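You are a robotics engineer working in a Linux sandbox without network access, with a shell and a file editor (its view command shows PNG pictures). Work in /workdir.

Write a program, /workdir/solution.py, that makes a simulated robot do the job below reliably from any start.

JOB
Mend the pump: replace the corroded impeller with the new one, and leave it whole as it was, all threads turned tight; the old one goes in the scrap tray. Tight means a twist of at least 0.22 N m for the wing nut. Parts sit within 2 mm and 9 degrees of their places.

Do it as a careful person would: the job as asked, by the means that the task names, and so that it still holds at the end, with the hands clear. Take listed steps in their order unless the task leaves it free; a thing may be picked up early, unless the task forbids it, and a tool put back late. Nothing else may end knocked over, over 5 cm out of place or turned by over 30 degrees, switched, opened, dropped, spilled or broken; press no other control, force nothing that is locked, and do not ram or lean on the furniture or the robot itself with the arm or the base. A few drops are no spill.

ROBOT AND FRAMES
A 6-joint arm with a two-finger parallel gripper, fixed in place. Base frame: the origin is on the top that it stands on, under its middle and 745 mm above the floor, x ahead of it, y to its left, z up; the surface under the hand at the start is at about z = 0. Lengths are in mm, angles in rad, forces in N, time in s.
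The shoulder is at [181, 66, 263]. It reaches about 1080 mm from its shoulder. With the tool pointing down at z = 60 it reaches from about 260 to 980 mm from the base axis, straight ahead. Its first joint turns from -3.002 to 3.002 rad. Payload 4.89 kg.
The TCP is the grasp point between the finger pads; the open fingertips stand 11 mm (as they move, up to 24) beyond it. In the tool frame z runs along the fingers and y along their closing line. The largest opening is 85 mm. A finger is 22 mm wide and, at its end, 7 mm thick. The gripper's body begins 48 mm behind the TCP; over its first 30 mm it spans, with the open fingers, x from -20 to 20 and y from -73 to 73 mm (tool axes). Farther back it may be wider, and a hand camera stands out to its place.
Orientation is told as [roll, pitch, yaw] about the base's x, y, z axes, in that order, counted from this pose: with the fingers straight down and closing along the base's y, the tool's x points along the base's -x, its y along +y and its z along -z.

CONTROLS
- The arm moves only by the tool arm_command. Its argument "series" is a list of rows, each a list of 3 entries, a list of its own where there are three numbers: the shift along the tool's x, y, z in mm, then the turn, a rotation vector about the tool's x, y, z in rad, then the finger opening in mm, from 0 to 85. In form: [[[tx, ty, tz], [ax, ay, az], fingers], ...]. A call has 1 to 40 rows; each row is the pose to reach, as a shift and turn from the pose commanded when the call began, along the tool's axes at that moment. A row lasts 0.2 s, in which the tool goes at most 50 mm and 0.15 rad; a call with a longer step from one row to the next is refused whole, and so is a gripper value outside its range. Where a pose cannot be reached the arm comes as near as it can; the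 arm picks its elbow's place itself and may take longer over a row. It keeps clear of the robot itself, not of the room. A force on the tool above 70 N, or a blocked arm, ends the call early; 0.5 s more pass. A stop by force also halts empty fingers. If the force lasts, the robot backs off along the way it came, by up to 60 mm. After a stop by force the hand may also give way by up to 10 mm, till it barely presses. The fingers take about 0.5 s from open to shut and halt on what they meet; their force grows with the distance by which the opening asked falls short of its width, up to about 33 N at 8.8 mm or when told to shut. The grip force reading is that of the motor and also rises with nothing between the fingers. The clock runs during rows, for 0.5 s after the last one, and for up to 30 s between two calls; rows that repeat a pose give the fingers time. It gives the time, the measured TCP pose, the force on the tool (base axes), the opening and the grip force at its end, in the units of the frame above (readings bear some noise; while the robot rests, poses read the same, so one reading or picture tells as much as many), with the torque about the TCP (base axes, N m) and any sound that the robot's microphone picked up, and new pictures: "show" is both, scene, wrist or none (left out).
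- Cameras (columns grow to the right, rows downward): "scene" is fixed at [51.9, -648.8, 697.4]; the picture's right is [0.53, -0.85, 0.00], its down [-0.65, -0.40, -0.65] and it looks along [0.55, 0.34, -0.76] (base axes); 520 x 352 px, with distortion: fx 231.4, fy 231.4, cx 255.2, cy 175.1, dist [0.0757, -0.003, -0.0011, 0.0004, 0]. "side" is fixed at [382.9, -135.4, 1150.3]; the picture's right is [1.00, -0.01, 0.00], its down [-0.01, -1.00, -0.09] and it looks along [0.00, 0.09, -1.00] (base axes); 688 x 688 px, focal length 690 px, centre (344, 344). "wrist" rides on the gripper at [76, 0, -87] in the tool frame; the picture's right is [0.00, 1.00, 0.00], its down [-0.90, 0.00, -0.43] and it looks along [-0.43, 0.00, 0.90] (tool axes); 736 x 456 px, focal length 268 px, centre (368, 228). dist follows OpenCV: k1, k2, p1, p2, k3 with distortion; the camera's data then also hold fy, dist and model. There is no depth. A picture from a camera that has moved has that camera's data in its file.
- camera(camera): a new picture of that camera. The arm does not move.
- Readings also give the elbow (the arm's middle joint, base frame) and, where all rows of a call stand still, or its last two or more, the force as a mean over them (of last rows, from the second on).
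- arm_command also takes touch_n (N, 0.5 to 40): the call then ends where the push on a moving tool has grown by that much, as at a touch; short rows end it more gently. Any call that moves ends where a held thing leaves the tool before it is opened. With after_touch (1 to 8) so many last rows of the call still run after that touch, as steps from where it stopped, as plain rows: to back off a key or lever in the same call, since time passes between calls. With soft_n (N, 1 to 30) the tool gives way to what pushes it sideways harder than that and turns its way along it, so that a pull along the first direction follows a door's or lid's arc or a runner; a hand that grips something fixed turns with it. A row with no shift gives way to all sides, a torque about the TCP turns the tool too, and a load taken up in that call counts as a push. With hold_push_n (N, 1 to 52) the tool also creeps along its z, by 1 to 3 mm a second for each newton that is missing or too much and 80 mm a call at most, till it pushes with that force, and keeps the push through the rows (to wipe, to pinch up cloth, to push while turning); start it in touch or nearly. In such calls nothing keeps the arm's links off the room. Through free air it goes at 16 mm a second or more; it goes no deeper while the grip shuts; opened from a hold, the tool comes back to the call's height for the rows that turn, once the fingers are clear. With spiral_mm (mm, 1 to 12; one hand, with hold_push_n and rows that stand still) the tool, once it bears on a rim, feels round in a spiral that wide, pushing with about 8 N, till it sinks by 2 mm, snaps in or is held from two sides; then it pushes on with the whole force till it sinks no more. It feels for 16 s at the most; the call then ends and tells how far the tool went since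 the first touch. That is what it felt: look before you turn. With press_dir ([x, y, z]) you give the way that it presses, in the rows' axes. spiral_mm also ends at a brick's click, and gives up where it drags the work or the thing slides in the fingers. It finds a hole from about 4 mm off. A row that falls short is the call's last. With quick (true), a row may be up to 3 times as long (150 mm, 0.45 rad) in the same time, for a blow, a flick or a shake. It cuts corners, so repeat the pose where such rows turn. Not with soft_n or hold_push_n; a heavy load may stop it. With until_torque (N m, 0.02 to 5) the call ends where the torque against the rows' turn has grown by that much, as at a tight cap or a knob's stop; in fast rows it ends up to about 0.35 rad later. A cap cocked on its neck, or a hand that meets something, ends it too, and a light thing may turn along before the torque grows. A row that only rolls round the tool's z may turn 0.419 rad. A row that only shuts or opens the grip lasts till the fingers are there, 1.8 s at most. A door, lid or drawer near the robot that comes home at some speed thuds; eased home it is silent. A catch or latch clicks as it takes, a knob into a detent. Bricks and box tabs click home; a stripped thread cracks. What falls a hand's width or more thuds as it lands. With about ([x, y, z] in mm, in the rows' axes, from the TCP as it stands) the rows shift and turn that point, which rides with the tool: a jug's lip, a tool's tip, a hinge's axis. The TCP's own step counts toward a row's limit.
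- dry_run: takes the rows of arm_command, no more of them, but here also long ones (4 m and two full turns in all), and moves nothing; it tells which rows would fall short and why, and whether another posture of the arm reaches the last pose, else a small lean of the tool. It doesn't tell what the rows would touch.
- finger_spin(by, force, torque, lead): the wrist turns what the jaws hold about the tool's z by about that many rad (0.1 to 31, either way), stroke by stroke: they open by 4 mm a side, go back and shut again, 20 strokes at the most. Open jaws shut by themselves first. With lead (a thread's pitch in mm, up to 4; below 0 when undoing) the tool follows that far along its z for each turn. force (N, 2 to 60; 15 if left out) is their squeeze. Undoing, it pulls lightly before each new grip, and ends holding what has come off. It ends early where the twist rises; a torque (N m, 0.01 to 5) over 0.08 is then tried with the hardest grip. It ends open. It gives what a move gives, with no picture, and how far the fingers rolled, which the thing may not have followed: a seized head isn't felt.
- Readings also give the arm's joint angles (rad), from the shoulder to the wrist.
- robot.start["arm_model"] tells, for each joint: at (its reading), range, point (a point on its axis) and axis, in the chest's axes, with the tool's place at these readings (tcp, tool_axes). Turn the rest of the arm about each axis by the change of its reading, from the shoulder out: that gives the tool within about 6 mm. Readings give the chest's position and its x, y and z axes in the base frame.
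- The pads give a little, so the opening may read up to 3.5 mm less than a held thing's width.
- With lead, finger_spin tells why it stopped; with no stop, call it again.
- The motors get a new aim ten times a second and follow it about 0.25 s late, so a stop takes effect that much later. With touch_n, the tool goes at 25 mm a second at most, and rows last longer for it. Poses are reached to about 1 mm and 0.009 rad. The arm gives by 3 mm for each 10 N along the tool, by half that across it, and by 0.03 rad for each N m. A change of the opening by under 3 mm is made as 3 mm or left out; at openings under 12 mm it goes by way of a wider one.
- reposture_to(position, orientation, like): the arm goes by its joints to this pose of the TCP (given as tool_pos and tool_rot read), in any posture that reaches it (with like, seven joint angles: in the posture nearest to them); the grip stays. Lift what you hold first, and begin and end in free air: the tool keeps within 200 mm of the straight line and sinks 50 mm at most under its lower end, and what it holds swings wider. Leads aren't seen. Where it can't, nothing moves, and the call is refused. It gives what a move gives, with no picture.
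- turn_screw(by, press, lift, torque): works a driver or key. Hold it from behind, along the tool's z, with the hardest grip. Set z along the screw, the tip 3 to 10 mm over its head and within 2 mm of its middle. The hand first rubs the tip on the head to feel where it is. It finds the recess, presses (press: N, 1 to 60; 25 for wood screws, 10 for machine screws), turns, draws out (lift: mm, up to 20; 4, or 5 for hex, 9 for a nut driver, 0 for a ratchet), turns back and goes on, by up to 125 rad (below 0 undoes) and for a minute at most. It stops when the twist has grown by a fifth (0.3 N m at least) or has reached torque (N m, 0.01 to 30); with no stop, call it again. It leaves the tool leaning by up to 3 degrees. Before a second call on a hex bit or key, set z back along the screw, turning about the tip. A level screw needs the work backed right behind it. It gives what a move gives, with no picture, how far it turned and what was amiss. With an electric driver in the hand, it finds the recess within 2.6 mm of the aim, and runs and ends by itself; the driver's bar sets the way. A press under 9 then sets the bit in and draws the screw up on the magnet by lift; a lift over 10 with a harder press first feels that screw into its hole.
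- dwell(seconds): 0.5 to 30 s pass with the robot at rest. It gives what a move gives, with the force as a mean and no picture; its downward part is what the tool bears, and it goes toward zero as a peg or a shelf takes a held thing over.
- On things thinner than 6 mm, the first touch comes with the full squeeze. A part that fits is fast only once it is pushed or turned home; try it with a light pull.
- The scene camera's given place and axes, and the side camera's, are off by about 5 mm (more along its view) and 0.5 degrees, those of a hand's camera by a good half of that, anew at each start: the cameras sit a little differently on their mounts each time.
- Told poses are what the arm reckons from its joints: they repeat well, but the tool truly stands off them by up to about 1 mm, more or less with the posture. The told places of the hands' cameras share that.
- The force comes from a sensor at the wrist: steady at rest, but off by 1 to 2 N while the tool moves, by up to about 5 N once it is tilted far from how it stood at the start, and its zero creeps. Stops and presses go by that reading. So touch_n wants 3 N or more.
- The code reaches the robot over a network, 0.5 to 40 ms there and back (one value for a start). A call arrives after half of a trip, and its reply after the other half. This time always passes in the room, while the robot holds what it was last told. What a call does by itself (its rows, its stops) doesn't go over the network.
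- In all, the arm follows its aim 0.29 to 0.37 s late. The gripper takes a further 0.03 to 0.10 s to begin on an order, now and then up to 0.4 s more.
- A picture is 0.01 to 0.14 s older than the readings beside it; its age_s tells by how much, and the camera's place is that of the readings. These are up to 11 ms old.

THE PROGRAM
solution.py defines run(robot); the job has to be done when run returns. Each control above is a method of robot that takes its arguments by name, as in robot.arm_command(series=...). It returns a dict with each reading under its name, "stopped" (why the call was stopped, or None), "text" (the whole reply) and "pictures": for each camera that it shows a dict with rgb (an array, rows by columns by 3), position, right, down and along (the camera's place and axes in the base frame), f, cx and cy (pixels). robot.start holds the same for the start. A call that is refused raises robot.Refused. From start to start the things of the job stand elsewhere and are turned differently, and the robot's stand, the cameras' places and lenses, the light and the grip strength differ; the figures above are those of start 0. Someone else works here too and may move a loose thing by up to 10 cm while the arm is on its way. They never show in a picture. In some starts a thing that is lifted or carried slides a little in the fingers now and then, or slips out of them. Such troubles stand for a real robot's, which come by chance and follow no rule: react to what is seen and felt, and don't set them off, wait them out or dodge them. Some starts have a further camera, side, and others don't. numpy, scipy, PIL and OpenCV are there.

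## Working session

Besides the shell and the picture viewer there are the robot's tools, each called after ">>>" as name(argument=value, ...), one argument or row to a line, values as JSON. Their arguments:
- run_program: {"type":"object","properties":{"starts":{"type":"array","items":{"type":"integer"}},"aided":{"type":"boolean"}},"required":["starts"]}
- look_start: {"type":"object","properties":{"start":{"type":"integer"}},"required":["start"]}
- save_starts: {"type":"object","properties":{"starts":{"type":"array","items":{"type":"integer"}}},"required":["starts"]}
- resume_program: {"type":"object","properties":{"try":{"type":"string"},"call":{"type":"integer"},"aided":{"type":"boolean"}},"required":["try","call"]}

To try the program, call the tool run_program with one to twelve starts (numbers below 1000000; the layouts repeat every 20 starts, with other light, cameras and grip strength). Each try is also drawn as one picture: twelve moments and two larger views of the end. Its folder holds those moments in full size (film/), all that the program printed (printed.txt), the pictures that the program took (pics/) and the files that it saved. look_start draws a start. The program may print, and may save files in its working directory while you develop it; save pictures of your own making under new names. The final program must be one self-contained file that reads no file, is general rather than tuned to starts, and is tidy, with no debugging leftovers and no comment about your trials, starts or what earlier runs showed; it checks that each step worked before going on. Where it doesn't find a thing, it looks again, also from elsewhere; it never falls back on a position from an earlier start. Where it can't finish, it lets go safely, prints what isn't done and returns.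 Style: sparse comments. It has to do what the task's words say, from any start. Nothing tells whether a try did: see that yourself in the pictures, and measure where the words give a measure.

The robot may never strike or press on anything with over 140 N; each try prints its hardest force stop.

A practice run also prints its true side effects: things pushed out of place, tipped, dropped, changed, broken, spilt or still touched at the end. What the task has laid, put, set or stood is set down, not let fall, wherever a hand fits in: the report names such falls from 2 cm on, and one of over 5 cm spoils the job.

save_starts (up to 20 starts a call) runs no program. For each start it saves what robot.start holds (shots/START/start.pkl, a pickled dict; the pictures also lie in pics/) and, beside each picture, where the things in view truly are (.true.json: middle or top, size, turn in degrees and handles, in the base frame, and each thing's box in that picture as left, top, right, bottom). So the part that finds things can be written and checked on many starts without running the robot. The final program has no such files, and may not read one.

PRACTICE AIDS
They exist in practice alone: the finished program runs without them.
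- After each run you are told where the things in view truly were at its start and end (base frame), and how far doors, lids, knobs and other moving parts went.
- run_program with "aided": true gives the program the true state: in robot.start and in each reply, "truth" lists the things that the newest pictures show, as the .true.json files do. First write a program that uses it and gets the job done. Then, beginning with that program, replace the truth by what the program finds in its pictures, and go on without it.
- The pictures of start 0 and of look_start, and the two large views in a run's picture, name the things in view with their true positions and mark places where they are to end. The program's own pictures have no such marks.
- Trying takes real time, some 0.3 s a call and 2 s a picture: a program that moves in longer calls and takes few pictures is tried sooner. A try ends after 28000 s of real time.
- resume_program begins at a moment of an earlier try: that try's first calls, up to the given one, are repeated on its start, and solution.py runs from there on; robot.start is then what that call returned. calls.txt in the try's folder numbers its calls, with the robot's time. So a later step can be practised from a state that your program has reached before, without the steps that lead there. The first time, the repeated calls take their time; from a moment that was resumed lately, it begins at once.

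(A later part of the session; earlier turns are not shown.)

```bash
cd /workdir && cat dev/job.py
```

```text
class Stud:
    """A stud, and the stroke of the wrist that the arm can make over it."""

    def __init__(self, foot, arm):
        self.foot, self.lean = foot, np.zeros(3)
        self.low, self.high = arm.neutral(foot) - PI / 2, arm.neutral(foot) + PI / 2
        self.least = self.low - 1.2

    @property
    def opening(self):
        """A stroke of under half a turn leaves the wings askew to the next grip, which then turns them on."""
        return 17 + 22 * math.sin(PI - self.high + self.low)

    def pose(self, yaw, z, grip):
        return Pose(at(self.foot, z - 20), yaw, grip, self.lean).backed(20)

    def give_way(self, force):
        """A side force after a stroke shows that the wrist turned beside the stud."""
        self.foot = self.foot + 0.06 * at(force, 0).clip(-8, 8)

    def bears(self, nut):
        return nut.place.tilt < 0.1 and apart(nut.place.pos, self.foot) < 4 and nut.place.pos[2] > NUT_SEAT - 4

    def regrip(self, pose, yaw, z):
        way = [pose.but(grip=17), self.pose(pose.yaw, z + 16, 17), self.pose(yaw, z + 16, 17),
               self.pose(yaw, z + 16, self.opening), self.pose(yaw, z, self.opening), self.pose(yaw, z, 0)]
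        return [p for p in way for _ in range(2)] + way[-1:]


class Job:
    TIGHT = 0.36

    def __init__(self, robot):
        self.robot, self.arm = robot, Arm(robot)
        self.tint, self.mount = wood_tint(robot.start["pictures"]["wrist"]), np.zeros(6)
        self.nuts = [Nut("first wing nut"), Nut("second wing nut")]
        self.cover, self.tray = Cover("cover"), Tray("scrap tray")
        self.old, self.new = Impeller("corroded impeller", "green"), Impeller("new impeller", "brass")
        self.things = self.nuts + [self.cover, self.tray, self.old, self.new]
        self.bench = Bench(Place([0, 0, -1000], np.eye(3)), self.things, self.arm)
        self.held, self.studs, self.idle = None, [], 0.0

    # Moving and looking

    def move(self, *poses, **options):
        done = self.arm.move(*poses, **options)
        thing = self.held
        if thing and (self.arm.width < 2 or "left the tool" in (self.arm.last["stopped"] or "")):
            self.held = None
            self.robot.dwell(seconds=2)
            thing.place = Place(thing.in_hand.carried(self.arm.now).pos, np.eye(3))
            thing.failed = [] if thing.grasp.kind == "plain" else thing.failed + [thing.grasp]
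            raise Missed(f"the {thing.name} slipped out")
        return done

    def plan(self, goal, *then):
        """A clear way to the goal as (poses up and across, poses down), or None. Corners are repeated."""
        self.arm.trim()
        bench, here, load = self.bench, self.arm.cmd, self.held
        out, entry = bench.way_out(here, load), bench.way_out(goal, load)
        if any(map(bench.fouls, (goal, *then))) or any(bench.rise(bench.shape(p, load), 2, load) > 0 for p in entry):
            return None
        for i, line in enumerate(self.arm.lines([here, *out][-1], [goal, *entry][-1])):
            way = bench.lifted(line, load, i == 0 and load is not None and load.grasp.kind == "plain")
            if way and self.arm.reaches(*out[-1:], *way, *entry[-1:], goal, *then):
                return out[-1:] * 2 + way[:1] + way + way[-1:], entry[-1:] * 2 + [goal] * 2
            if way and self.arm.hopeless:
                break
        return None

    def follow(self, way, show=None):
        """Where the end lies near clutter, the hand feels its way down."""
        across, down = way
        if self.bench.crowding(self.bench.shape(down[-1], self.held), 50):
            done = self.move(*across, step=35) and self.move(*down, step=5, touch_n=8, show=show)
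        else:
            done = self.move(*across, *down, step=35, show=show)
        if not done:
            self.move(self.arm.cmd.raised(30))
            raise Missed("the way was blocked")

    def go(self, goal, show=None):
        way = self.plan(goal)
        if way is not None:
            self.follow(way, show)
        return way is not None

    def view(self):
        if "wrist" not in (self.arm.last.get("pictures") or {}):
            self.move(self.arm.cmd, show="wrist")
        hand = self.arm.now.but(grip=self.arm.width)
        return View(self.arm.last["pictures"]["wrist"], self.tint, self.mount, hand, self.arm.body(hand))

    def look(self, point, z, yaw, back=40):
        pose = Pose(at(point, z) + back * heading(yaw), yaw, 0 if self.held else 85)
        return [self.view()] if self.go(pose, "wrist") else []

    def look_round(self, point, z):
        middle = self.arm.neutral(point)
        turns = sorted((-1.9, 0, 1.9), reverse=self.arm.cmd.yaw > middle)
        return [view for d in turns for view in self.look(point, z, middle + d)]

    def look_closely(self, point, thing, looks):
        """Views from sides that lie well apart; others for each look that has gone before."""
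        views, eyes = [], []
        options = self.bench.viewpoints(point, thing)[:50]
        options = options[4 * looks:] + options[:4 * looks]
        for gap, wanted in ((95, 3), (50, 2)):
            for pose, eye in options:
                if len(views) < wanted and all(apart(eye, other) > gap for other in eyes) and self.go(pose, "wrist"):
                    views.append(self.view())
                    eyes.append(eye)
        return views

    # Finding things

    def pump_guesses(self):
        start = self.robot.start
        yield from find_pump([View(p, wood_tint(p), hand=self.arm.cmd if name == "wrist" else None)
                              for name, p in start["pictures"].items()])
        for angle in (-1.2, -0.7, -0.2):
            point = 440 * heading(angle)
            yield from find_pump(self.look(point, 450, self.arm.neutral(point)))[:1]

    def survey(self):
        for guess in self.pump_guesses():
            views = self.look(guess, 400, self.arm.neutral(guess))
            if views:
                self.tint = wood_tint(views[0].picture, guess)
                score, top = find_ring([self.view()], at(guess, COVER_SEAT + 52), 90)
                if score > 0.2:
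                    break
        else:
            raise Trouble("the pump wasn't found")
        wide, near = self.look_round(top, 400), []
        middle = self.arm.neutral(top)
        sign = 1 if self.arm.cmd.yaw > middle else -1
        for d, z, back in ((1.6, 260, 76), (0.8, 300, 6), (0, 240, 66), (-0.8, 300, 76), (-1.6, 260, 16)):
            near += self.look(top, z, middle + sign * d, back)
        if len(wide) < 2 or len(near) < 3:
            raise Missed("the pump can't be seen from enough sides")
        self.mount, top, share = calibrate(wide + near, top)
        for view in wide + near:
            view.mount = self.mount
        cover = self.cover.rough(near + wide, Place(at(top, COVER_SEAT), np.eye(3)))
        if share < 0.5 or cover is None:
            raise Missed("the cover wasn't made out")
        nuts = [nut.refit(near, Place(cover([u, 0, NUT_SEAT - COVER_SEAT]), np.eye(3)))
                for nut, u in zip(self.nuts, (STUD, -STUD))]
        if None in nuts or abs(apart(nuts[0].pos, nuts[1].pos) - 2 * STUD) > 4:
            raise Missed("the wing nuts weren't made out")

        pump = Place(at(top, 0), rz(bearing(nuts[0].pos - nuts[1].pos)))
        self.bench = Bench(pump, self.things, self.arm)
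        self.cover.seen(Place(pump([0, 0, COVER_SEAT]), pump.axes))
        self.old.seen(Place(pump([0, 0, IMPELLER_SEAT]), pump.axes))
        for nut, place in zip(self.nuts, nuts):
            nut.seen(place)
        self.studs = [Stud(place.pos, self.arm) for place in nuts]
        for thing in (self.tray, self.new):
            for point in self.bench.candidates(thing, wide):
                view = max(wide, key=lambda v: thing.signs(v, point[None])[0])
                place = thing.refit([view], Place(at(point, 0), np.eye(3))) if point[2] < 40 else None
                if place is not None:
                    thing.seen(place)
                    break
        self.bench.chart(wide)
        for stud in self.studs:
            self.find_stroke(stud)

    def sweeps(self, thing):
        """Sets of views: of where the thing was last, of the pump and the nooks at its foot, and all round it."""
        pump = self.bench.pump
        for centre in ([] if thing.place is None else [thing.place.pos] * 2) + [pump.pos]:
            yield self.look_round(centre, 330)
        for point in pump(BOLTS) if isinstance(thing, Nut) else []:
            yield self.look_closely(point, thing, 0)
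        for centre in np.vstack([circle(240, 0, 6, pump.pos), circle(420, 0, 10, pump.pos)]):
            if self.bench.lookup(self.bench.bare, centre):
                yield self.look_round(centre, 330)

    def search(self, thing):
        tried, thing.lost = [], True
        for views in filter(None, self.sweeps(thing)):
            self.bench.chart(views)
            for point in self.bench.candidates(thing, views, tried):
                looks = sum(apart(point, other) < 15 for other in tried)
                if looks < 3:
                    tried.append(point)
                    close = self.look_closely(point, thing, looks + len(thing.failed))
                    place = thing.examine(close, point, self.bench, 0.04 * looks) if len(close) > 1 else None
                    if place is not None and self.bench.plausible(thing, place):
                        return thing.seen(place)
        raise Trouble(f"the {thing.name} wasn't found")

    def still_there(self, thing, slack, trusted=False):
        """Takes the thing's place from the newest picture; False if it has moved by more than slack,
        or if it isn't made out and its place isn't trusted."""
        before, place = thing.place, thing.refit([self.view()], thing.place)
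        if place is None:
            thing.lost = not trusted
            return trusted
        thing.seen(place)
        moved = apart(place([0, 0, thing.middle]), before([0, 0, thing.middle]))
        turned = 0 if isinstance(thing, Impeller) else abs(wrap(swing(before, place), PI))
        return moved < slack and turned < slack / 20

    # Taking and setting down

    def take(self, thing):
        """Grips the thing where it lies."""
        just_found = thing.lost or thing.guessed
        if just_found:
            self.search(thing)
        for stud in self.studs:
            if isinstance(thing, Nut) and stud.bears(thing):
                return self.unscrew(thing, stud)
        for grasp in grasps(thing, self.bench):
            way = self.plan(grasp.pose.backed(65), grasp.pose)
            if way is not None:
                break
        else:
            if thing.light and thing.place.pos[2] < 60:
                self.drag(thing)
            thing.lost = True
            raise Missed(f"the {thing.name} lay out of the fingers' reach")
        self.follow(way, "wrist")
        there, self.idle = self.still_there(thing, 12, just_found), self.arm.force[2]
        for back, slack in ((25, 3), (0, 2)):
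            if there:
                pose = grasp.pose.backed(back).raised(4 * grasp.low)
                there = self.move(pose.backed(15), pose, pose, step=5, touch_n=5, show="wrist")
                there = (grasp.kind != "plain" or self.still_there(thing, slack, just_found)) and there
        if there:
            self.close_on(thing, grasp)
        if self.held is None:
            if there or self.arm.halted:
                thing.failed.append(grasp)
                thing.lost = thing.lost or just_found or len(thing.failed) > 1
            self.arm.grip(grasp.pose.grip)
            self.move(self.arm.cmd.backed(40))
            raise Missed(f"the {thing.name} wasn't where it had been seen")

    def drag(self, thing):
        """Draws the thing out of a corner."""
        for pose, end in drags(thing, self.bench)[:60]:
            way = self.plan(pose.backed(65), pose, end)
            if way is not None:
                self.follow(way)
                if self.move(pose.raised(6), step=5, touch_n=5) and not self.move(pose.raised(-5), step=1, touch_n=3):
                    self.move(end.raised(self.arm.now.pos[2] - pose.pos[2] - 3), step=2, touch_n=15)
                self.move(self.arm.cmd.raised(5).backed(50), step=8)
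                return

    def close_on(self, thing, grasp):
        pose = grasp.pose
        if grasp.low:
            if not self.move(pose.raised(3), pose.raised(-6), step=1, touch_n=3):
                growth = (fingertip(grasp.width) - fingertip(pose.grip)) * -pose.axes[2, 2]
                pose = pose.but(pos=at(pose.pos, self.arm.now.pos[2] + growth + 0.7))
        self.arm.settle(pose)
        width = self.arm.grip(0)
        if abs(width - grasp.width) > (2.5 if grasp.kind == "plain" else 5):
            if not (thing.light and 2.5 < width < pose.grip - 3):
                return
            grasp.kind = "rough"
        self.hold(thing, grasp)

    def hold(self, thing, grasp):
        """Notes how the thing sits in the hand: the pads centre it and set it square to their closing line."""
        place = thing.place.within(self.arm.now)
        if grasp.kind != "rough":
            axis = place.axes[:, 2]
            square_on = turn(np.cross(axis, axis * [1, 0, 1]) / np.linalg.norm(axis * [1, 0, 1]))
            centre = place([0, 0, thing.middle]) * [1, 0, 1]
            place = Place(centre - thing.middle * square_on @ axis, square_on @ place.axes)
        thing.in_hand, thing.grasp, thing.grip = place, grasp, self.arm.width
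        thing.lost, self.held = True, thing

    def put_back(self, reason):
        thing = self.held
        pose, failed = thing.grasp.pose, thing.failed + [thing.grasp]
        self.move(pose.raised(8).but(grip=0), pose.raised(1).but(grip=0), step=4, touch_n=8)
        self.release()
        self.move(self.arm.cmd.backed(50), step=10)
        thing.failed = failed
        raise Missed(reason)

    def lift(self):
        thing, here = self.held, self.arm.cmd
        if thing.grasp.kind == "rough":
            free = self.move(here.raised(5), here.raised(5).backed(20), step=4, touch_n=12)
            self.move(*[self.arm.cmd] * 3)
            if not free or self.idle - self.arm.force[2] > thing.weight + 1.6:
                self.put_back(f"the fingers hold something other than the {thing.name}")
        if thing.grasp.kind != "loose":
            above = here.raised(25 if here.pos[2] > 150 else 8).backed(20 * (thing.grasp.kind == "rough"))
            self.move(above, here.raised(8).backed(60) if np.linalg.norm(here.lean) > 0.1 else above, step=6)
            return
        # It swings down under the pads as they rise. Leaning away from its neck drags it nearer to the plumb.
        grasp, place = thing.grasp, thing.in_hand.carried(here)
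        lever = place([0, 0, grasp.handle.pinch[2]]) - place(grasp.handle.pinch)
        hanging = Rotation.align_vectors([-UP, here.but(lean=(0, 0, 0)).axes[:, 1]], [lever, here.axes[:, 1]])[0]
        axes = hanging.as_matrix() @ place.axes
        grasp.lean = math.copysign(0.33, axes[:, 2] @ heading(here.yaw))
        top = here.but(pos=here.pos + at(lever, 125), lean=(0, 0, 0))
        leant = top.but(lean=leaning(top.yaw, grasp.lean))
        self.move(here.but(pos=here.pos + at(0.15 * lever, 55)), top, top, leant, leant, step=5)
        pinch = thing.in_hand.carried(self.arm.cmd)(grasp.handle.pinch)
        thing.in_hand = Place(pinch - axes @ grasp.handle.pinch, axes).within(self.arm.cmd)

    def release(self):
        thing, self.held = self.held, None
        thing.failed = []
        self.arm.grip(min(85, thing.grip + 18))

    def roll_down(self, pose, roll):
        """Swings the held thing down about its toe. While the hand passes over the toe, it has to press it hard."""
        thing = self.held
        if thing.grasp.kind == "loose":
            steep = [p for p in roll if p.pos[2] > 0.8 * pose.pos[2]]
            sunk = self.arm.now.pos[2] - pose.pos[2]
            self.move(*[p.raised(sunk) for p in steep], step=6, hold_push_n=12)
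            pose, roll = steep[-1], roll[len(steep):]
        fading = np.linspace(self.arm.now.pos[2] - pose.pos[2], 0, len(roll))
        self.move(*[p.raised(dz) for p, dz in zip(roll, fading)], step=4, touch_n=20)
        if self.arm.now.pos[2] > roll[-1].pos[2] + 25:
            self.move(self.arm.cmd.but(pos=at(self.arm.cmd.pos, pose.pos[2] + 50)), step=8)
            raise Missed(f"the {thing.name} wouldn't lie down")

    def set_down(self, foot, upright=True):
        """Sets the held thing down on foot; False if no pose there can be reached."""
        thing = self.held
        for pose, roll, end in setdowns(thing, foot, self.bench, upright)[:8]:
            clear = [pose, *roll][-1].backed(35)
            way = self.plan(pose.raised(20), pose, *roll[-1:], clear, clear.raised(90))
            if way is not None:
                break
        else:
            return False
        self.follow(way)
        self.move(pose.raised(-16), step=2, touch_n=3)
        if self.arm.now.pos[2] > pose.pos[2] + (16 if roll else 10):
            self.move(pose.raised(45))
            self.bench.bar(foot)
            raise Missed(f"something is in the way of the {thing.name}")
        if roll:
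            self.roll_down(pose, roll)
        self.release()
        stood = Place(at(end([0, 0, thing.middle]), foot[2]), rz(end.yaw))
        thing.seen(stood if end.tilt < 0.6 else end, guessed=thing.grasp.kind != "plain")
        self.move(self.arm.cmd.backed(35), self.arm.cmd.backed(35), step=8)
        return True

    def park(self):
        thing = self.held
        if not any(self.set_down(spot) for spot in self.bench.spots(thing, self.arm.cmd.pos)):
            if thing.grasp.kind in ("firm", "rough") and apart(thing.grasp.pose.pos, self.arm.cmd.pos) < 70:
                self.put_back(f"the {thing.name} can't be carried in this grip")
            raise Trouble(f"there is no room for the {thing.name}")

    def fetch(self, thing):
        """Ends with the thing lifted in the plain grasp."""
        for _ in range(5):
            if self.held:
                self.park()
            self.take(thing)
            self.lift()
            if thing.grasp.kind == "plain":
                return
        raise Missed(f"the {thing.name} couldn't be stood up")

    # The threads

    def find_stroke(self, stud):
        """Close to its own shoulder the arm may have to lean a little and make do with shorter strokes."""
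        z = stud.foot[2] + Nut.hold
        ends = [stud.pose(stud.low, z, 17), stud.pose(stud.high, z, 17), stud.pose(stud.high, z + 24, 17)]
        if self.plan(stud.pose(stud.low, z + 24, 17), *ends):
            if not self.plan(ends[0].raised(24), ends[0], stud.pose(stud.least, z, 0)):
                stud.least = stud.low
            return
        middle, pump = self.arm.neutral(stud.foot), self.bench.pump.pos
        self.go(Pose(at(2 * pump - stud.foot, 280), middle, 17))
        yaws = middle + np.linspace(-self.arm.ROLL, self.arm.ROLL, 27)
        for lean in (0, 0.03, 0.06, 0.09):
            stud.lean = lean * heading(bearing(stud.foot - self.arm.pivot) + PI / 2)
            clear = [self.arm.reaches(self.arm.cmd.but(yaw=y), stud.pose(y, z + 30, 34), stud.pose(y, z, 34))
                     for y in yaws]
            runs, count = ndimage.label(clear)
            run = max((yaws[runs == i + 1] for i in range(count)), key=len, default=yaws[:1])
            if run[-1] - run[0] > 2.2:
                stud.low, stud.high = run[0], min(run[-1], run[0] + PI)
                stud.least = stud.low
                return
        raise Trouble("the arm can't turn a wing nut there")

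    def over_nut(self, nut, stud):
        """Hovers over a nut on its stud and takes its place from there; gives the yaw for gripping it."""
        for _ in range(2):
            yaw = stud.low + (nut.place.yaw - stud.low) % PI
            yaw = yaw if yaw < stud.high else stud.low
            if not self.go(stud.pose(yaw, nut.place.pos[2] + 62, stud.opening), "wrist"):
                raise Trouble(f"the {nut.name} is out of reach")
            if self.still_there(nut, 1.5):
                return yaw
        raise Missed(f"the {nut.name} isn't on its stud")

    def caught(self, pose):
        """A light pull from the pose tells whether the thread holds the nut."""
        self.move(*[pose.raised(4.5)] * 3)
        return self.arm.force[2] < self.idle - 5

    def unscrew(self, nut, stud):
        yaw = self.over_nut(nut, stud)
        stud.foot = at(nut.place.pos, NUT_SEAT)
        z, self.idle = nut.place.pos[2] + nut.hold, self.arm.force[2]
        self.arm.settle(stud.pose(yaw, z + 20, stud.opening))
        way = [stud.pose(yaw, z, 0)] * 3
        if self.move(stud.pose(yaw, z, stud.opening), step=5, touch_n=6):
            for _ in range(26):
                z += (stud.high - yaw) / (2 * PI)
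                self.arm.move(*way, stud.pose(stud.high, z, 0), *[stud.pose(stud.high, z + 2.5, 0)] * 3)
                if not 2 < self.arm.width < 8:
                    break
                stud.give_way(self.arm.force)
                if self.arm.force[2] > self.idle - 2.5 and not self.caught(stud.pose(stud.high, z, 0)):
                    nut.place = Place(self.arm.now.backed(-nut.hold).pos, rz(self.arm.now.yaw))
                    return self.hold(nut, Grasp(nut, self.arm.cmd))
                way, yaw = stud.regrip(self.arm.cmd, stud.low, z), stud.high - PI
        self.arm.grip(20)
        self.move(self.arm.cmd.raised(30))
        nut.lost = True
        raise Missed(f"the {nut.name} didn't come off")

    def start_thread(self, nut, stud):
        self.fetch(nut)
        offset = nut.in_hand.pos * [1, 0, 0]

        def holding(yaw, z):
            pose = stud.pose(yaw, z, 0)
            return pose.but(pos=pose.pos - pose.axes @ offset)

        tip = stud.foot[2] + 11 + nut.hold
        if not self.go(holding(stud.high, tip + 12)):
            raise Trouble("the stud is out of reach")
        for spiral in (4, 6):
            self.arm.settle(holding(stud.high, tip + 7))
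            self.idle = self.arm.force[2]
            self.move(self.arm.cmd, self.arm.cmd, hold_push_n=8, spiral_mm=spiral)
            now = self.arm.now
            if "two sides" in (self.arm.last["stopped"] or "") and tip - 8 < now.pos[2] < tip + 3:
                offset = offset if apart(now.pos, holding(stud.high, tip).pos) < 1 else (
                    (stud.pose(stud.high, now.pos[2], 0).pos - now.pos) @ now.axes * [1, 1, 0])
                z = now.pos[2] - 0.7
                self.move(holding(stud.high, z), holding(stud.low, z - 0.5))
                if self.caught(holding(stud.low, z)):
                    self.held = None
                    nut.seen(Place(stud.foot + 5.2 * UP, rz(stud.low)))
                    return
            self.move(self.arm.cmd.but(pos=at(self.arm.cmd.pos, tip + 12)), step=6)
        raise Missed(f"the {nut.name} didn't catch its thread")

    def tighten(self, nut, stud):
        z, snug = nut.place.pos[2] + nut.hold, False
        seat = stud.foot[2] + nut.hold
        for _ in range(22):
            self.arm.move(*stud.regrip(self.arm.cmd, stud.high, z))
            if self.arm.width < 2:
                break
            z = max(z - 0.5, seat)
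            snug = snug or self.arm.last["torque"][2] > 0.15 or not self.arm.move(
                self.arm.cmd, stud.pose(stud.low, z, 0), until_torque=0.15)
            while snug and self.arm.cmd.yaw > stud.least + 0.01:
                pose = stud.pose(max(stud.least, self.arm.cmd.yaw - 0.07), z, 0)
                self.arm.move(pose, pose)
                if self.arm.last["torque"][2] > self.TIGHT:
                    return True
        return False

    def screw_on(self, nut):
        stud = self.studs[self.nuts.index(nut)]
        self.start_thread(nut, stud)
        tight = self.tighten(nut, stud)
        self.arm.grip(20)
        self.arm.trim()
        self.move(*[stud.pose(self.arm.cmd.yaw, stud.foot[2] + nut.hold + 26, 20)] * 2, show="wrist")
        place = nut.refit([self.view()], Place(stud.foot, rz(self.arm.cmd.yaw)))
        if not tight or place is None or apart(place.pos, stud.foot) > 2.5:
            nut.lost = True
            raise Missed(f"the {nut.name} isn't tight down on the cover")
        nut.seen(place)

    # The parts

    def take_off(self, thing):
        if self.held is None:
            self.take(thing)
            if thing is self.cover and thing.twist is None and thing.place.pos[2] > 100 and thing.grasp.kind == "plain":
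                thing.twist = PI * round(wrap(self.arm.cmd.yaw - thing.place.yaw) / PI)
            self.lift()
        self.park()

    def scrap(self):
        old, tray = self.old, self.tray
        if self.held is None:
            if tray.lost:
                self.search(tray)
            self.take(old)
            self.lift()
        for _ in range(4):
            yaw = self.arm.neutral(tray.place.pos)
            if self.look(tray.place.pos, 130, yaw, 60) and self.still_there(tray, 6) or tray.lost:
                break
        if tray.lost:
            self.park()
            raise Missed("the scrap tray has gone")
        if not self.set_down(tray.place([0, 0, 4]), upright=False):
            raise Trouble("the scrap tray is out of reach")
        self.move(*[self.arm.cmd.raised(40)] * 2, show="wrist")
        for thing, slack in ((tray, 100), (old, 30)):
            if thing.guessed or not self.still_there(thing, slack):
                self.search(thing)
        if (np.abs(tray.place.local(old.centre)) > [26, 36, 30]).any():
            raise Missed("the corroded impeller isn't in the tray")

    def gauge(self, thing):
        """Takes the held thing's place in the hand from the newest picture."""
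        now, guess = self.arm.now, thing.in_hand

        def project(x, view, points):
            return view.project(guess.nudged(x).carried(now)(points))
        change, share = fit_outline([self.view()], thing.edges, project, thing.play, (10, 5, 3, 2))
        if share < thing.least:
            raise Missed(f"the {thing.name} has shifted in the fingers")
        thing.in_hand = guess.nudged(change)

    def fit(self, thing, z, symmetry, push):
        """Puts the thing on its seat at height z on the pump."""
        self.fetch(thing)
        seat = Place(self.bench.pump([0, 0, z]), self.bench.pump.axes)

        def seated(yaw):
            yaw += wrap(seat.yaw - thing.in_hand.carried(Pose(seat.pos, yaw, 0)).yaw, symmetry)
            return Pose(seat.pos - attitude(yaw, np.zeros(3)) @ thing.in_hand.pos, yaw, 0)

        middle = self.arm.neutral(seat.pos)
        for yaw in sorted(self.arm.yaws(seat.pos, seated(middle).yaw, symmetry), key=lambda y: abs(y - middle)):
            way = self.plan(seated(yaw).raised(32), seated(yaw))
            if way is not None:
                break
        else:
            raise Trouble(f"the {thing.name} can't be brought to its seat")
        self.follow(way, "wrist")
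        for _ in range(3):
            self.gauge(thing)
            pose = seated(yaw)
            self.arm.settle(pose.raised(28))
            self.move(pose.raised(-6), step=2, touch_n=push)
            if 12 < self.arm.now.pos[2] - pose.pos[2] < 26:
                self.move(self.arm.cmd, self.arm.cmd, hold_push_n=10, spiral_mm=3)
            if 1.5 < self.arm.now.pos[2] - pose.pos[2] < 12:
                self.move(self.arm.cmd.but(pos=at(self.arm.cmd.pos, pose.pos[2] - 6)), step=1, touch_n=15)
            if self.arm.now.pos[2] - pose.pos[2] < 4:
                break
            self.move(pose.but(pos=at(self.arm.now.pos, pose.pos[2] + 32)), *[pose.raised(32)] * 2, step=6,
                      show="wrist")
        else:
            raise Missed(f"the {thing.name} didn't go home")
        self.release()
        thing.seen(seat)
        self.move(*[self.arm.cmd.raised(36)] * 2, step=10, show="wrist")
        if not self.still_there(thing, 2):
            thing.lost = True
            raise Missed(f"the {thing.name} doesn't sit right")

    # The whole

    def persist(self, step, *args):
        for _ in range(10):
            try:
                return step(*args)
            except Missed as miss:
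                print("Trying again:", miss)
                reason = miss
        raise Trouble(reason)

    def steps(self):
        """Each step as (its name, its method, the arguments)."""
        steps = [("finding the pump", self.survey)]
        steps += [(f"taking off the {part.name}", self.take_off, part) for part in (*self.nuts, self.cover)]
        steps += [("scrapping the corroded impeller", self.scrap),
                  ("fitting the new impeller", self.fit, self.new, IMPELLER_SEAT, PI / 2, 4),
                  ("fitting the cover", self.fit, self.cover, COVER_SEAT, 2 * PI, 6)]
        return steps + [(f"screwing on the {nut.name}", self.screw_on, nut) for nut in self.nuts[::-1]]

    def withdraw(self):
        try:
            if self.held:
                self.park()
        except Exception:
            if self.held:
                self.arm.move(self.arm.cmd.but(pos=at(self.arm.cmd.pos, 20)), step=3, touch_n=3)
        self.held = None
        self.arm.grip(min(85, self.arm.width + 18))
        self.arm.move(self.arm.cmd.backed(30), step=5, touch_n=10)
        here = self.arm.cmd
        across, down = self.plan(here.but(pos=at(here.pos, 330), lean=(0, 0, 0))) or ([], [here.raised(60)])
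        self.arm.move(*across, *down, touch_n=15)


def run(robot):
    job = Job(robot)
    steps = job.steps()
    for i, (_, *step) in enumerate(steps):
        try:
            job.persist(*step)
        except Exception as trouble:
            print(f"Stopped: {trouble}. Not done: {', '.join(name for name, *_ in steps[i:])}.")
            break
    else:
        print("The pump is mended.")
    job.withdraw()
```

```bash
cd /workdir && cat dev/arm.py dev/see.py
```

```text
"""Mends the pump: wing nuts and cover off, corroded impeller into the scrap tray, new one in, and all back on."""
import collections
import functools
import itertools
import math

import cv2
import numpy as np
from scipy import ndimage, optimize
from scipy.spatial.distance import cdist
from scipy.spatial.transform import Rotation

PI = math.pi
UP = np.array([0.0, 0.0, 1.0])
DOWN = np.diag([-1.0, 1.0, -1.0])
EYE = np.array([76.0, 0.0, -87.0])


class Missed(Exception):
    """Something went wrong that another attempt may mend."""


class Trouble(Exception):
    """The job can't be finished."""


def turn(vector):
    return cv2.Rodrigues(np.array(vector, float))[0]


def rz(angle):
    return turn([0, 0, angle])


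def heading(angle):
    return np.array([math.cos(angle), math.sin(angle), 0.0])


def bearing(v):
    return math.atan2(v[1], v[0])


def wrap(angle, period=2 * PI):
    return (angle + period / 2) % period - period / 2


def at(point, z):
    return np.array([point[0], point[1], z], float)


def apart(a, b):
    return math.hypot(a[0] - b[0], a[1] - b[1])


def attitude(yaw, lean):
    return turn(lean) @ rz(yaw) @ DOWN


def fingertip(opening):
    """How far the fingertips stand beyond the TCP."""
    return 24 - 57.15 * (0.995 - math.sqrt(1 - (opening / 114.3 - 0.105) ** 2))


FINGER_BOXES = 9


def hand_boxes(opening):
    """The hand as boxes in the tool frame: first what its camera sees, then the rest."""
    w, tip = opening / 2, fingertip(opening)
    finger = [((-11, w, tip - 20), (11, w + 8, tip)), ((-11, w, tip - 40), (11, w + 13, tip - 20)),
              ((-20, w, tip - 62), (20, w + 32, tip - 33)), ((-20, 0, -90), (20, 62 + w / 4, tip - 50))]
    other = [((lo[0], -hi[1], lo[2]), (hi[0], -lo[1], hi[2])) for lo, hi in finger]
    return np.array(finger + other + [((-36, -36, -80), (36, 36, -62)), ((-38, -38, -150), (38, 38, -80)),
                                      ((-48, -24, -150), (0, 24, -80)), ((-24, -48, -150), (24, 48, -80)),
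                                      ((38, -24, -118), (100, 24, -74)), ((-46, -46, -300), (46, 46, -150))])


def box_points(low, high, gap):
    ticks = [np.linspace(a, b, math.ceil((b - a) / gap) + 1) for a, b in zip(low, high)]
    return np.stack(np.meshgrid(*ticks), -1).reshape(-1, 3)


@functools.lru_cache(maxsize=None)
def hand_points(opening):
    return np.vstack([box_points(low, high, 11 if high[2] > -30 else 19) for low, high in hand_boxes(opening)])


class Pose:
    """A TCP position, an unwrapped yaw, a finger opening and a lean off the vertical."""

    def __init__(self, pos, yaw, grip, lean=(0, 0, 0)):
        self.pos, self.yaw, self.grip = np.array(pos, float), float(yaw), float(grip)
        self.lean = np.array(lean, float)
        self.axes = attitude(self.yaw, self.lean)

    def but(self, **changes):
        fields = dict(pos=self.pos, yaw=self.yaw, grip=self.grip, lean=self.lean)
        return Pose(**{**fields, **changes})

    def raised(self, dz):
        return self.but(pos=self.pos + dz * UP)

    def backed(self, distance):
        return self.but(pos=self.pos - distance * self.axes[:, 2])

    def toward(self, other, t):
        return Pose(self.pos + t * (other.pos - self.pos), self.yaw + t * (other.yaw - self.yaw),
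                    other.grip, self.lean + t * (other.lean - self.lean))


class Arm:
    """Moves in absolute poses and keeps track of the pose that was last commanded."""

    ROLL = 2.93

    def __init__(self, robot):
        self.robot, self.last = robot, robot.start
        model = robot.start["arm_model"]
        self.pivot = np.array(model["point"][0]) + robot.start["chest position"]
        joints = np.array(model["point"] + [model["tcp"]]) - model["point"][0]
        ahead, aside, up = (joints @ rz(model["at"][0])).T
        self.offset, self.forearm_offset, self.shoulder_offset = aside[-1], aside[4], aside[1]
        self.upper_arm, self.forearm = np.hypot(np.diff(ahead), np.diff(up))[2:4]
        last_axis = np.array(model["axis"][-1])
        self.hand_length = (joints[-1] - joints[5]) @ last_axis
        self.wrist_length = np.linalg.norm(joints[-1] - joints[5] - self.hand_length * last_axis)
        self.column = np.linspace(at(self.pivot, 0), self.pivot, 7)
        self.cmd = self.measured(85)
        self.halted = self.hopeless = False

    def measured(self, grip):
        joints = self.last["joint angles"]
        axes = Rotation.from_euler("xyz", self.last["tool_rot"]).as_matrix()
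        yaw = math.atan2(axes[1, 0] - axes[0, 1], axes[0, 0] + axes[1, 1])
        yaw = joints[0] - joints[-1] + wrap(yaw - joints[0] + joints[-1])
        lean = Rotation.from_matrix(axes @ rz(-yaw)).as_rotvec()
        return Pose(self.last["tool_pos"], yaw, grip, lean)

    @property
    def now(self):
        return self.measured(self.cmd.grip)

    @property
    def width(self):
        return self.last["width"]

    @property
    def force(self):
        return np.array(self.last.get("mean force", self.last["ft_force"]))

    def neutral(self, pos):
        """The yaw at which the last joint stands in the middle of its range."""
        r = max(apart(pos, self.pivot), 1.01 * abs(self.offset))
        return bearing(pos - self.pivot) - math.asin(self.offset / r)

    def links(self, pose):
        """The middle line of the arm from the wrist to the shoulder, with the elbow up."""
        axis = pose.axes[:, 2]
        wrist = pose.pos - self.hand_length * axis
        side = heading(self.neutral(wrist) + PI / 2)
        link = np.cross(side, axis)
        knuckle = wrist + self.wrist_length * link / (np.linalg.norm(link) + 1e-9)
        end = knuckle + (self.forearm_offset - self.offset) * side
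        back = self.pivot + self.forearm_offset * side - end
        far = np.linalg.norm(back)
        cosine = (far ** 2 + self.forearm ** 2 - self.upper_arm ** 2) / (2 * far * self.forearm)
        elbow = end + turn(math.acos(np.clip(cosine, -1, 1)) * side) @ back * self.forearm / far
        joints = (wrist, knuckle, end, elbow, elbow + (self.shoulder_offset - self.forearm_offset) * side,
                  self.pivot + self.shoulder_offset * side)
        return np.vstack([np.linspace(a, b, n, endpoint=False) for a, b, n in zip(joints, joints[1:], (2, 3, 9, 3, 9))])

    def body(self, pose):
        """The middle line of all the robot but its hand."""
        return np.vstack([self.links(pose), self.column])

    def awkward(self, pose):
        """Whether the arm would be all but stretched, or the wrist or the hand too near to the robot itself."""
        body, hand = self.body(pose), pose.pos + hand_points(round(pose.grip))[::3] @ pose.axes.T
        return bool(np.linalg.norm(body[5] - self.pivot) > 0.95 * (self.upper_arm + self.forearm)
                    or cdist(body[:6], self.column).min() < 144 or cdist(hand, body[17:]).min() < 78)

    def upright(self, pose):
        """The pose without its lean; close to the robot it is turned about the wrist."""
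        plumb = pose.but(lean=(0, 0, 0))
        return plumb.but(pos=at(self.links(pose)[0], pose.pos[2] + 40)) if self.awkward(plumb) else plumb

    def yaws(self, pos, yaw, period):
        """All equivalents of a yaw that the wrist allows at pos."""
        middle = self.neutral(pos)
        first = middle + wrap(yaw - middle, period)
        return [y for y in first + period * np.arange(-12, 13) if abs(y - middle) < self.ROLL]

    def series(self, poses):
        here = self.cmd
        return [[(here.axes.T @ (p.pos - here.pos)).tolist(),
                 Rotation.from_matrix(here.axes.T @ p.axes).as_rotvec().tolist(), p.grip] for p in poses]

    def rows(self, poses, step):
        rows, a = [], self.cmd
        for b in poses:
            shift, tilt = np.linalg.norm(b.pos - a.pos), np.linalg.norm(b.lean - a.lean)
            only_roll = rows and shift < 1 and tilt < 1e-6
            angle = abs(b.yaw - a.yaw) + tilt
            n = max(1, math.ceil(shift / step), math.ceil(angle / (0.4 if only_roll else 0.14)))
            rows += [a.toward(b, (i + 1) / n) for i in range(n)]
            a = b
        return rows

    def reaches(self, *poses):
        ways, a = [], self.cmd
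        for b in poses:
            n = max(1, math.ceil(abs(b.yaw - a.yaw) / 1.5))
            ways += [a.toward(b, (i + 1) / n) for i in range(n)]
            a = b
        series, before = self.series(ways), np.zeros(3)
        for row in series:
            # Long rows need their turns counted on past half a turn.
            angle = np.linalg.norm(row[1]) + 1e-9
            before = min((np.array(row[1]) * (1 + k * 2 * PI / angle) for k in (0, -1)),
                         key=lambda v: np.linalg.norm(v - before))
            row[1] = before.tolist()
        if len(series) > 40:
            series = [series[round(i)] for i in np.linspace(0, len(series) - 1, 40)]
        try:
            objection = self.robot.dry_run(series=series).get("would fall short", "")
        except self.robot.Refused as refusal:
            objection = str(refusal)
        self.hopeless = "no clear posture" in objection
        return not objection

    def move(self, *poses, step=40, show=None, **options):
        """Runs through the poses; False if a touch, a force or the arm's reach ended it early."""
        rows = self.rows(poses, step)
        while rows:
            part, rows = rows[:40], rows[40:]
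            extra = {"show": show} if show and not rows else {}
            self.last = self.robot.arm_command(series=self.series(part), **extra, **options)
            self.halted = bool(self.last["stopped"]) or any(key.startswith("out of reach") for key in self.last)
            self.cmd = part[-1]
            if self.halted or "hold_push_n" in options:
                self.cmd = self.now
            if self.halted:
                return False
        return True

    def lines(self, here, goal):
        """Ways to the goal: straight ones, then swings round the first joint. The tool travels upright if it can."""
        far = np.linalg.norm(here.axes - goal.axes) > 0.5 or apart(here.pos, goal.pos) > 60
        a, b = (self.upright(p) if far and np.linalg.norm(p.lean) > 0.2 else p for p in (here, goal))
        yield [here, a, b, goal]
        halfway = (here.pos + goal.pos) / 2
        if a is not here:
            yield [here, here.but(pos=halfway), b, goal]
        if b is not goal:
            yield [here, a, goal.but(pos=halfway), goal]
        r0, r1 = apart(a.pos, self.pivot), apart(b.pos, self.pivot)
        a0, a1 = bearing(a.pos - self.pivot), bearing(b.pos - self.pivot)
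        swing = np.clip(a1 - a0, -0.5, 0.5)
        for r, dz in ((r0, 0), (r0, 30), (r0 + 15, 60), (r1, 0), (max(r0, r1) + 80, 0)):
            yield [here, a] + [a.toward(b, t / 2).but(pos=at(self.pivot + r * heading(a0 + t * swing), a.pos[2] + dz))
                               for t in (0, 0.5, 1)] + [b, goal]

    def trim(self):
        """In free air: draws the record of the commanded pose toward the measured one."""
        now = self.now
        parted = np.linalg.norm(now.pos - self.cmd.pos) > 1.5 or np.abs(now.axes - self.cmd.axes).max() > 0.012
        self.cmd = now if parted else self.cmd.toward(now, 0.4)

    def settle(self, pose):
        self.trim()
        self.move(pose, pose)

    def grip(self, opening, show=None):
        pose = self.cmd.but(grip=opening)
        self.move(pose, pose, pose, show=show)
        return self.width


class Place:
    """Where a part is: the middle of its foot and its axes."""

    def __init__(self, pos, axes):
        self.pos, self.axes = np.array(pos, float), axes

    @property
    def yaw(self):
        return math.atan2(self.axes[1, 0] - self.axes[0, 1], self.axes[0, 0] + self.axes[1, 1])

    @property
    def tilt(self):
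        return math.acos(min(1.0, self.axes[2, 2]))

    def __call__(self, points):
        return self.pos + np.asarray(points, float) @ self.axes.T

    def local(self, points):
        return (np.asarray(points, float) - self.pos) @ self.axes

    def within(self, frame):
        return Place((self.pos - frame.pos) @ frame.axes, frame.axes.T @ self.axes)

    def carried(self, frame):
        return Place(frame.pos + frame.axes @ self.pos, frame.axes @ self.axes)

    def nudged(self, change, pivot=0.0):
        axes = turn(change[3:]) @ self.axes
        return Place(self.pos + change[:3] + pivot * (self.axes[:, 2] - axes[:, 2]), axes)


def circle(radius, z, n=36, centre=(0, 0), span=(0, 2 * PI)):
    t = span[0] + (np.arange(n) + 0.5) * (span[1] - span[0]) / n
    return np.stack([centre[0] + radius * np.cos(t), centre[1] + radius * np.sin(t), np.full(n, float(z))], 1)


def arc(radius, z, n, centre=(0, 0), span=(0, 2 * PI)):
    half = (span[1] - span[0]) / n / 2
    return circle(radius, z, n + 1, centre, (span[0] - half, span[1] + half))


def square(side, z, margin=1.2):
    edge = np.linspace([side / 2, margin - side / 2, z], [side / 2, side / 2 - margin, z], 6)
    return [edge @ rz(k * PI / 2).T for k in range(4)]


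def ramp(x, zero, one):
    return np.clip((x - zero) / (one - zero), 0, 1)


def chroma(rgb):
    logs = np.log(cv2.GaussianBlur(rgb.astype(np.float32), (0, 0), 0.6) + 8)
    return logs[..., 0] - logs[..., 1], logs[..., 2] - logs[..., 1]


class Camera:
    """The geometry of a picture; mount corrects the camera's told place and axes."""

    def __init__(self, picture, mount=np.zeros(6)):
        self.picture, self.mount = picture, mount
        self.told = Rotation.from_matrix([picture[k] for k in ("right", "down", "along")]).as_matrix()

    def camera(self, mount=None):
        mount = self.mount if mount is None else mount
        return self.picture["position"] + mount[:3] @ self.told, turn(mount[3:]) @ self.told

    @property
    def origin(self):
        return self.camera()[0]

    def project(self, points, mount=None):
        origin, axes = self.camera(mount)
        p = self.picture
        q = (np.asarray(points, float) - origin) @ axes.T
        depth = np.maximum(q[..., 2], 1e-3)
        x, y = np.clip(q[..., 0] / depth, -30, 30), np.clip(q[..., 1] / depth, -30, 30)
        if p.get("dist") is not None:
            k1, k2, p1, p2, k3 = p["dist"]
            r2 = np.minimum(x * x + y * y, 3)
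            radial = 1 + r2 * (k1 + r2 * (k2 + r2 * k3))
            x, y = (x * radial + 2 * p1 * x * y + p2 * (r2 + 2 * x * x),
                    y * radial + p1 * (r2 + 2 * y * y) + 2 * p2 * x * y)
        return np.stack([p["cx"] + p["f"] * x - 0.5, p["cy"] + (p.get("fy") or p["f"]) * y - 0.5], -1)

    def rays(self, uv):
        p = self.picture
        flat = (uv + 0.5 - [p["cx"], p["cy"]]) / p["f"]
        return np.concatenate([flat, np.ones_like(flat[..., :1])], -1) @ self.camera()[1]

    def coarse(self, test):
        """The picture of a test that is made on every fourth ray."""
        rows, columns = self.picture["rgb"].shape[:2]
        rays = self.rays(np.stack(np.meshgrid(np.arange(1.5, columns, 4), np.arange(1.5, rows, 4)), -1))
        return cv2.resize(test(rays / np.linalg.norm(rays, axis=-1)[..., None]).astype(np.float32), (columns, rows))

    def onto(self, point, z):
        """The point at height z that lies on the same line of sight."""
        origin = self.origin
        return origin + (point - origin) * (z - origin[2]) / (point[2] - origin[2])

    def read(self, image, points):
        return sample(image, self.project(points))


def common_colours(a, b):
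    counts = ndimage.gaussian_filter(np.histogram2d(a, b, 101, [[-0.505, 0.505]] * 2)[0], 1.5)
    return [colour[:2] for _, colour in peaks(counts, lattice(np.zeros(3), 0.5, 0.01), -0.5, 0.13, 2)]


def wood_tint(picture, pump=None):
    """The table's colour: the commonest round the pump, or else the warmer of table and floor."""
    a, b = chroma(picture["rgb"])
    if pump is None:
        return max(common_colours(a.ravel(), b.ravel()), key=lambda colour: colour[0] - colour[1])
    uv = Camera(picture).project(np.vstack([circle(r, 0, 2 * r, pump) for r in range(110, 240, 4)]))
    uv = uv[sample(np.ones(a.shape), uv) > 0.99]
    return common_colours(sample(a, uv), sample(b, uv))[0]


class View(Camera):
    """A picture with maps of its materials, told apart by how their colours differ from the table's."""

    def __init__(self, picture, tint, mount=np.zeros(6), hand=None, body=None):
        super().__init__(picture, mount)
        rgb = picture["rgb"].astype(np.float32)
        a, b = chroma(rgb)
        a, b = a - np.float32(tint[0]), b - np.float32(tint[1])
        self.light = rgb[..., 1]
        self.warmth = rgb[..., 0] * math.exp(-tint[0]) - rgb[..., 2] * math.exp(-tint[1])
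        self.clear = np.ones(a.shape, np.float32)
        if hand is not None:
            for box in hand_boxes(hand.grip)[:FINGER_BOXES]:
                corners = hand.pos + box_points(*box, 1000) @ hand.axes.T
                hull = cv2.convexHull(self.project(corners).astype(np.float32))
                cv2.fillConvexPoly(self.clear, np.round(hull).astype(np.int32), 0)
            self.clear = cv2.erode(self.clear, np.ones((9, 9), np.uint8))
        if body is not None:
            body = body - self.origin
            grazing = np.sqrt(((body ** 2).sum(1) - 62 ** 2).clip(0))
            self.clear *= self.coarse(lambda rays: (rays @ body.T < grazing).all(-1))
        self.wood = ramp(np.hypot(a, b), 0.13, 0.07) * self.clear
        self.tan = ramp(np.hypot(a - 0.07, b + 0.21), 0.14, 0.08) * self.clear
        self.blue = ramp(b - a, 0.45, 0.7) * ramp(b, 0.15, 0.25) * self.clear
        self.brass = ramp(-b, 0.27, 0.4) * ramp(a, 0.36, 0.26) * self.clear
        self.red = ramp(a, 0.3, 0.45) * ramp(b, -0.2, -0.08) * self.clear
        self.green = ramp(-a, 0.17, 0.25) * ramp(-a - b, 0.1, 0.18) * ramp(b, -0.2, -0.1) * self.clear
        grey = ramp(b - a, 0, 0.28) * ramp(b - a, 0.6, 0.4) * ramp(np.abs(a + b), 0.25, 0.15) * self.clear
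        self.steel = cv2.morphologyEx(grey, cv2.MORPH_OPEN, np.ones((3, 3), np.uint8))


def sample(image, uv):
    values = ndimage.map_coordinates(image, [uv[..., 1].ravel(), uv[..., 0].ravel()], order=1)
    return values.reshape(uv.shape[:-1])


def lattice(centre, half, cell):
    t = np.arange(-round(half / cell), round(half / cell) + 1) * cell
    x, y = np.meshgrid(t, t, indexing="ij")
    return np.stack([x, y, 0 * x], -1) + centre


def disc(radius, cell, inner=-1.0):
    r = np.linalg.norm(lattice(np.zeros(3), radius, cell), axis=-1)
    kernel = ((r <= radius) & (r > inner)).astype(np.float32)
    return kernel / kernel.sum()


def spread(image, kernel):
    return cv2.filter2D(image.astype(np.float32), -1, kernel, borderType=cv2.BORDER_CONSTANT)


def peaks(score, points, least, gap, most=6):
    score, found = score.copy(), []
    while len(found) < most and score.max() > least:
        i = np.unravel_index(score.argmax(), score.shape)
        found.append((float(score[i]), points[i]))
        score[np.linalg.norm(points - points[i], axis=-1) < gap] = -1
    return found


def find_pump(views):
    """Likely places of the pump's axis: a blue column on a tan board with bare table round it."""
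    points = lattice(np.zeros(3), 900, 10)
    column = np.vstack([circle(25, z, 4) for z in (70, 105, 140, 170)])
    total = np.zeros(points.shape[:2])
    for view in views:
        def share(image, shape, where):
            return view.read(image, where[..., None, :] + shape).mean(-1)
        blue = view.read(cv2.blur(view.blue, (5, 5)), points + 140 * UP) > 0.3
        near = points[blue]
        total[blue] += (share(view.blue, column, near) ** 2 * (0.05 + share(view.tan, circle(68, 16, 24), near))
                        * (0.05 + share(view.wood, circle(150, 0, 24), near)))
    return [point for _, point in peaks(total, points, 0.01, 120, 3)]


def find_ring(views, centre, half):
    """The cover's brass ring at the height of centre: (score, place of its middle)."""
    points, scores = lattice(centre, half, 1.0), []
    for view in views:
        warm = view.read(np.maximum(view.warmth, 0) / (view.light + 20), points).clip(0, 0.4) / 0.4
        rim = spread(view.read(view.blue, points), disc(20, 1, 17))
        core = spread(view.read(view.brass + view.tan, points), disc(9, 1))
        scores.append(spread(warm, disc(15, 1, 12)) * rim * (1 - core))
    return (peaks(np.mean(scores, 0), points, 0, 50, 1) or [(0, centre)])[0]


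class Outline:
    """Edges of a part. Seen from above, the named picture is higher to the left of each edge."""

    def __init__(self, *runs):
        self.points = np.vstack([(run[1:] + run[:-1]) / 2 for _, run in runs])
        self.ahead = np.vstack([run[1:] for _, run in runs])
        self.images = np.concatenate([[name] * (len(run) - 1) for name, run in runs])

    def snap(self, view, project, reach):
        uv = project(self.points)
        along = project(self.ahead) - uv
        normal = np.stack([-along[:, 1], along[:, 0]], 1) / np.linalg.norm(along, axis=1)[:, None]
        steps = np.arange(-reach - 2, reach + 2.1, 0.5)
        lines = uv[:, None] + normal[:, None] * steps[:, None]
        values = np.zeros(lines.shape[:2])
        for name in set(self.images):
            gain = 1 if name in ("light", "warmth") else 60
            values[self.images == name] = gain * sample(getattr(view, name), lines[self.images == name])
        drop = -ndimage.gaussian_filter1d(values, 1.5, axis=1, order=1, mode="nearest")
        best = 4 + (drop * np.exp(-0.5 * (steps / (1.3 * reach)) ** 2))[:, 4:-4].argmax(1)
        before, top, after = (drop[np.arange(len(uv)), best + k] for k in (-1, 0, 1))
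        bend = np.maximum(2 * top - before - after, 1e-6)
        offset = steps[best] + 0.25 * np.clip((after - before) / bend, -1, 1)
        shown = sample(view.clear, lines).min(1) > 0.5
        return uv + normal * offset[:, None], normal, shown & (top > 1.2) & (top >= np.maximum(before, after)), shown


def fit_outline(views, outline, project, freedom, reaches=(6, 3, 2)):
    """Parameters that lay the outline on its edges, and the share of what shows that lies on one."""
    freedom = np.array(freedom, float)
    x = np.zeros(len(freedom))
    for reach in reaches:
        snaps = [outline.snap(view, lambda p: project(x * freedom, view, p), reach) for view in views]

        def misses(y):
            return np.concatenate([((project(y * freedom, view, outline.points) - uv) * normal).sum(1)[good]
                                   for view, (uv, normal, good, _) in zip(views, snaps)])
        x = optimize.least_squares(lambda y: np.r_[np.arcsinh(misses(y) / 0.3), y], x, x_scale=1.0).x
    shown = np.concatenate([snap[3] for snap in snaps])
    return x * freedom, float((np.abs(misses(x)) < 1.1).sum() / max(shown.sum(), 0.4 * len(shown)))


def fit_place(views, outline, guess, freedom, reaches):
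    change, share = fit_outline(views, outline, lambda x, view, p: view.project(guess.nudged(x)(p)), freedom, reaches)
    return guess.nudged(change), share


RING = Outline(("warmth", arc(14.8, 0, 48)))


def calibrate(views, centre):
    """The hand camera's error of mounting and the pump's axis, from the ring seen from many sides."""
    def project(x, view, points):
        return view.project(centre + [x[6], x[7], 0] + points * (1 + x[8]), x[:6])
    x, share = fit_outline(views, RING, project, [4, 4, 4, 0.006, 0.006, 0.006, 10, 10, 0.02], (12, 8, 4, 2))
    return x[:6], centre + [x[6], x[7], 0], share
```

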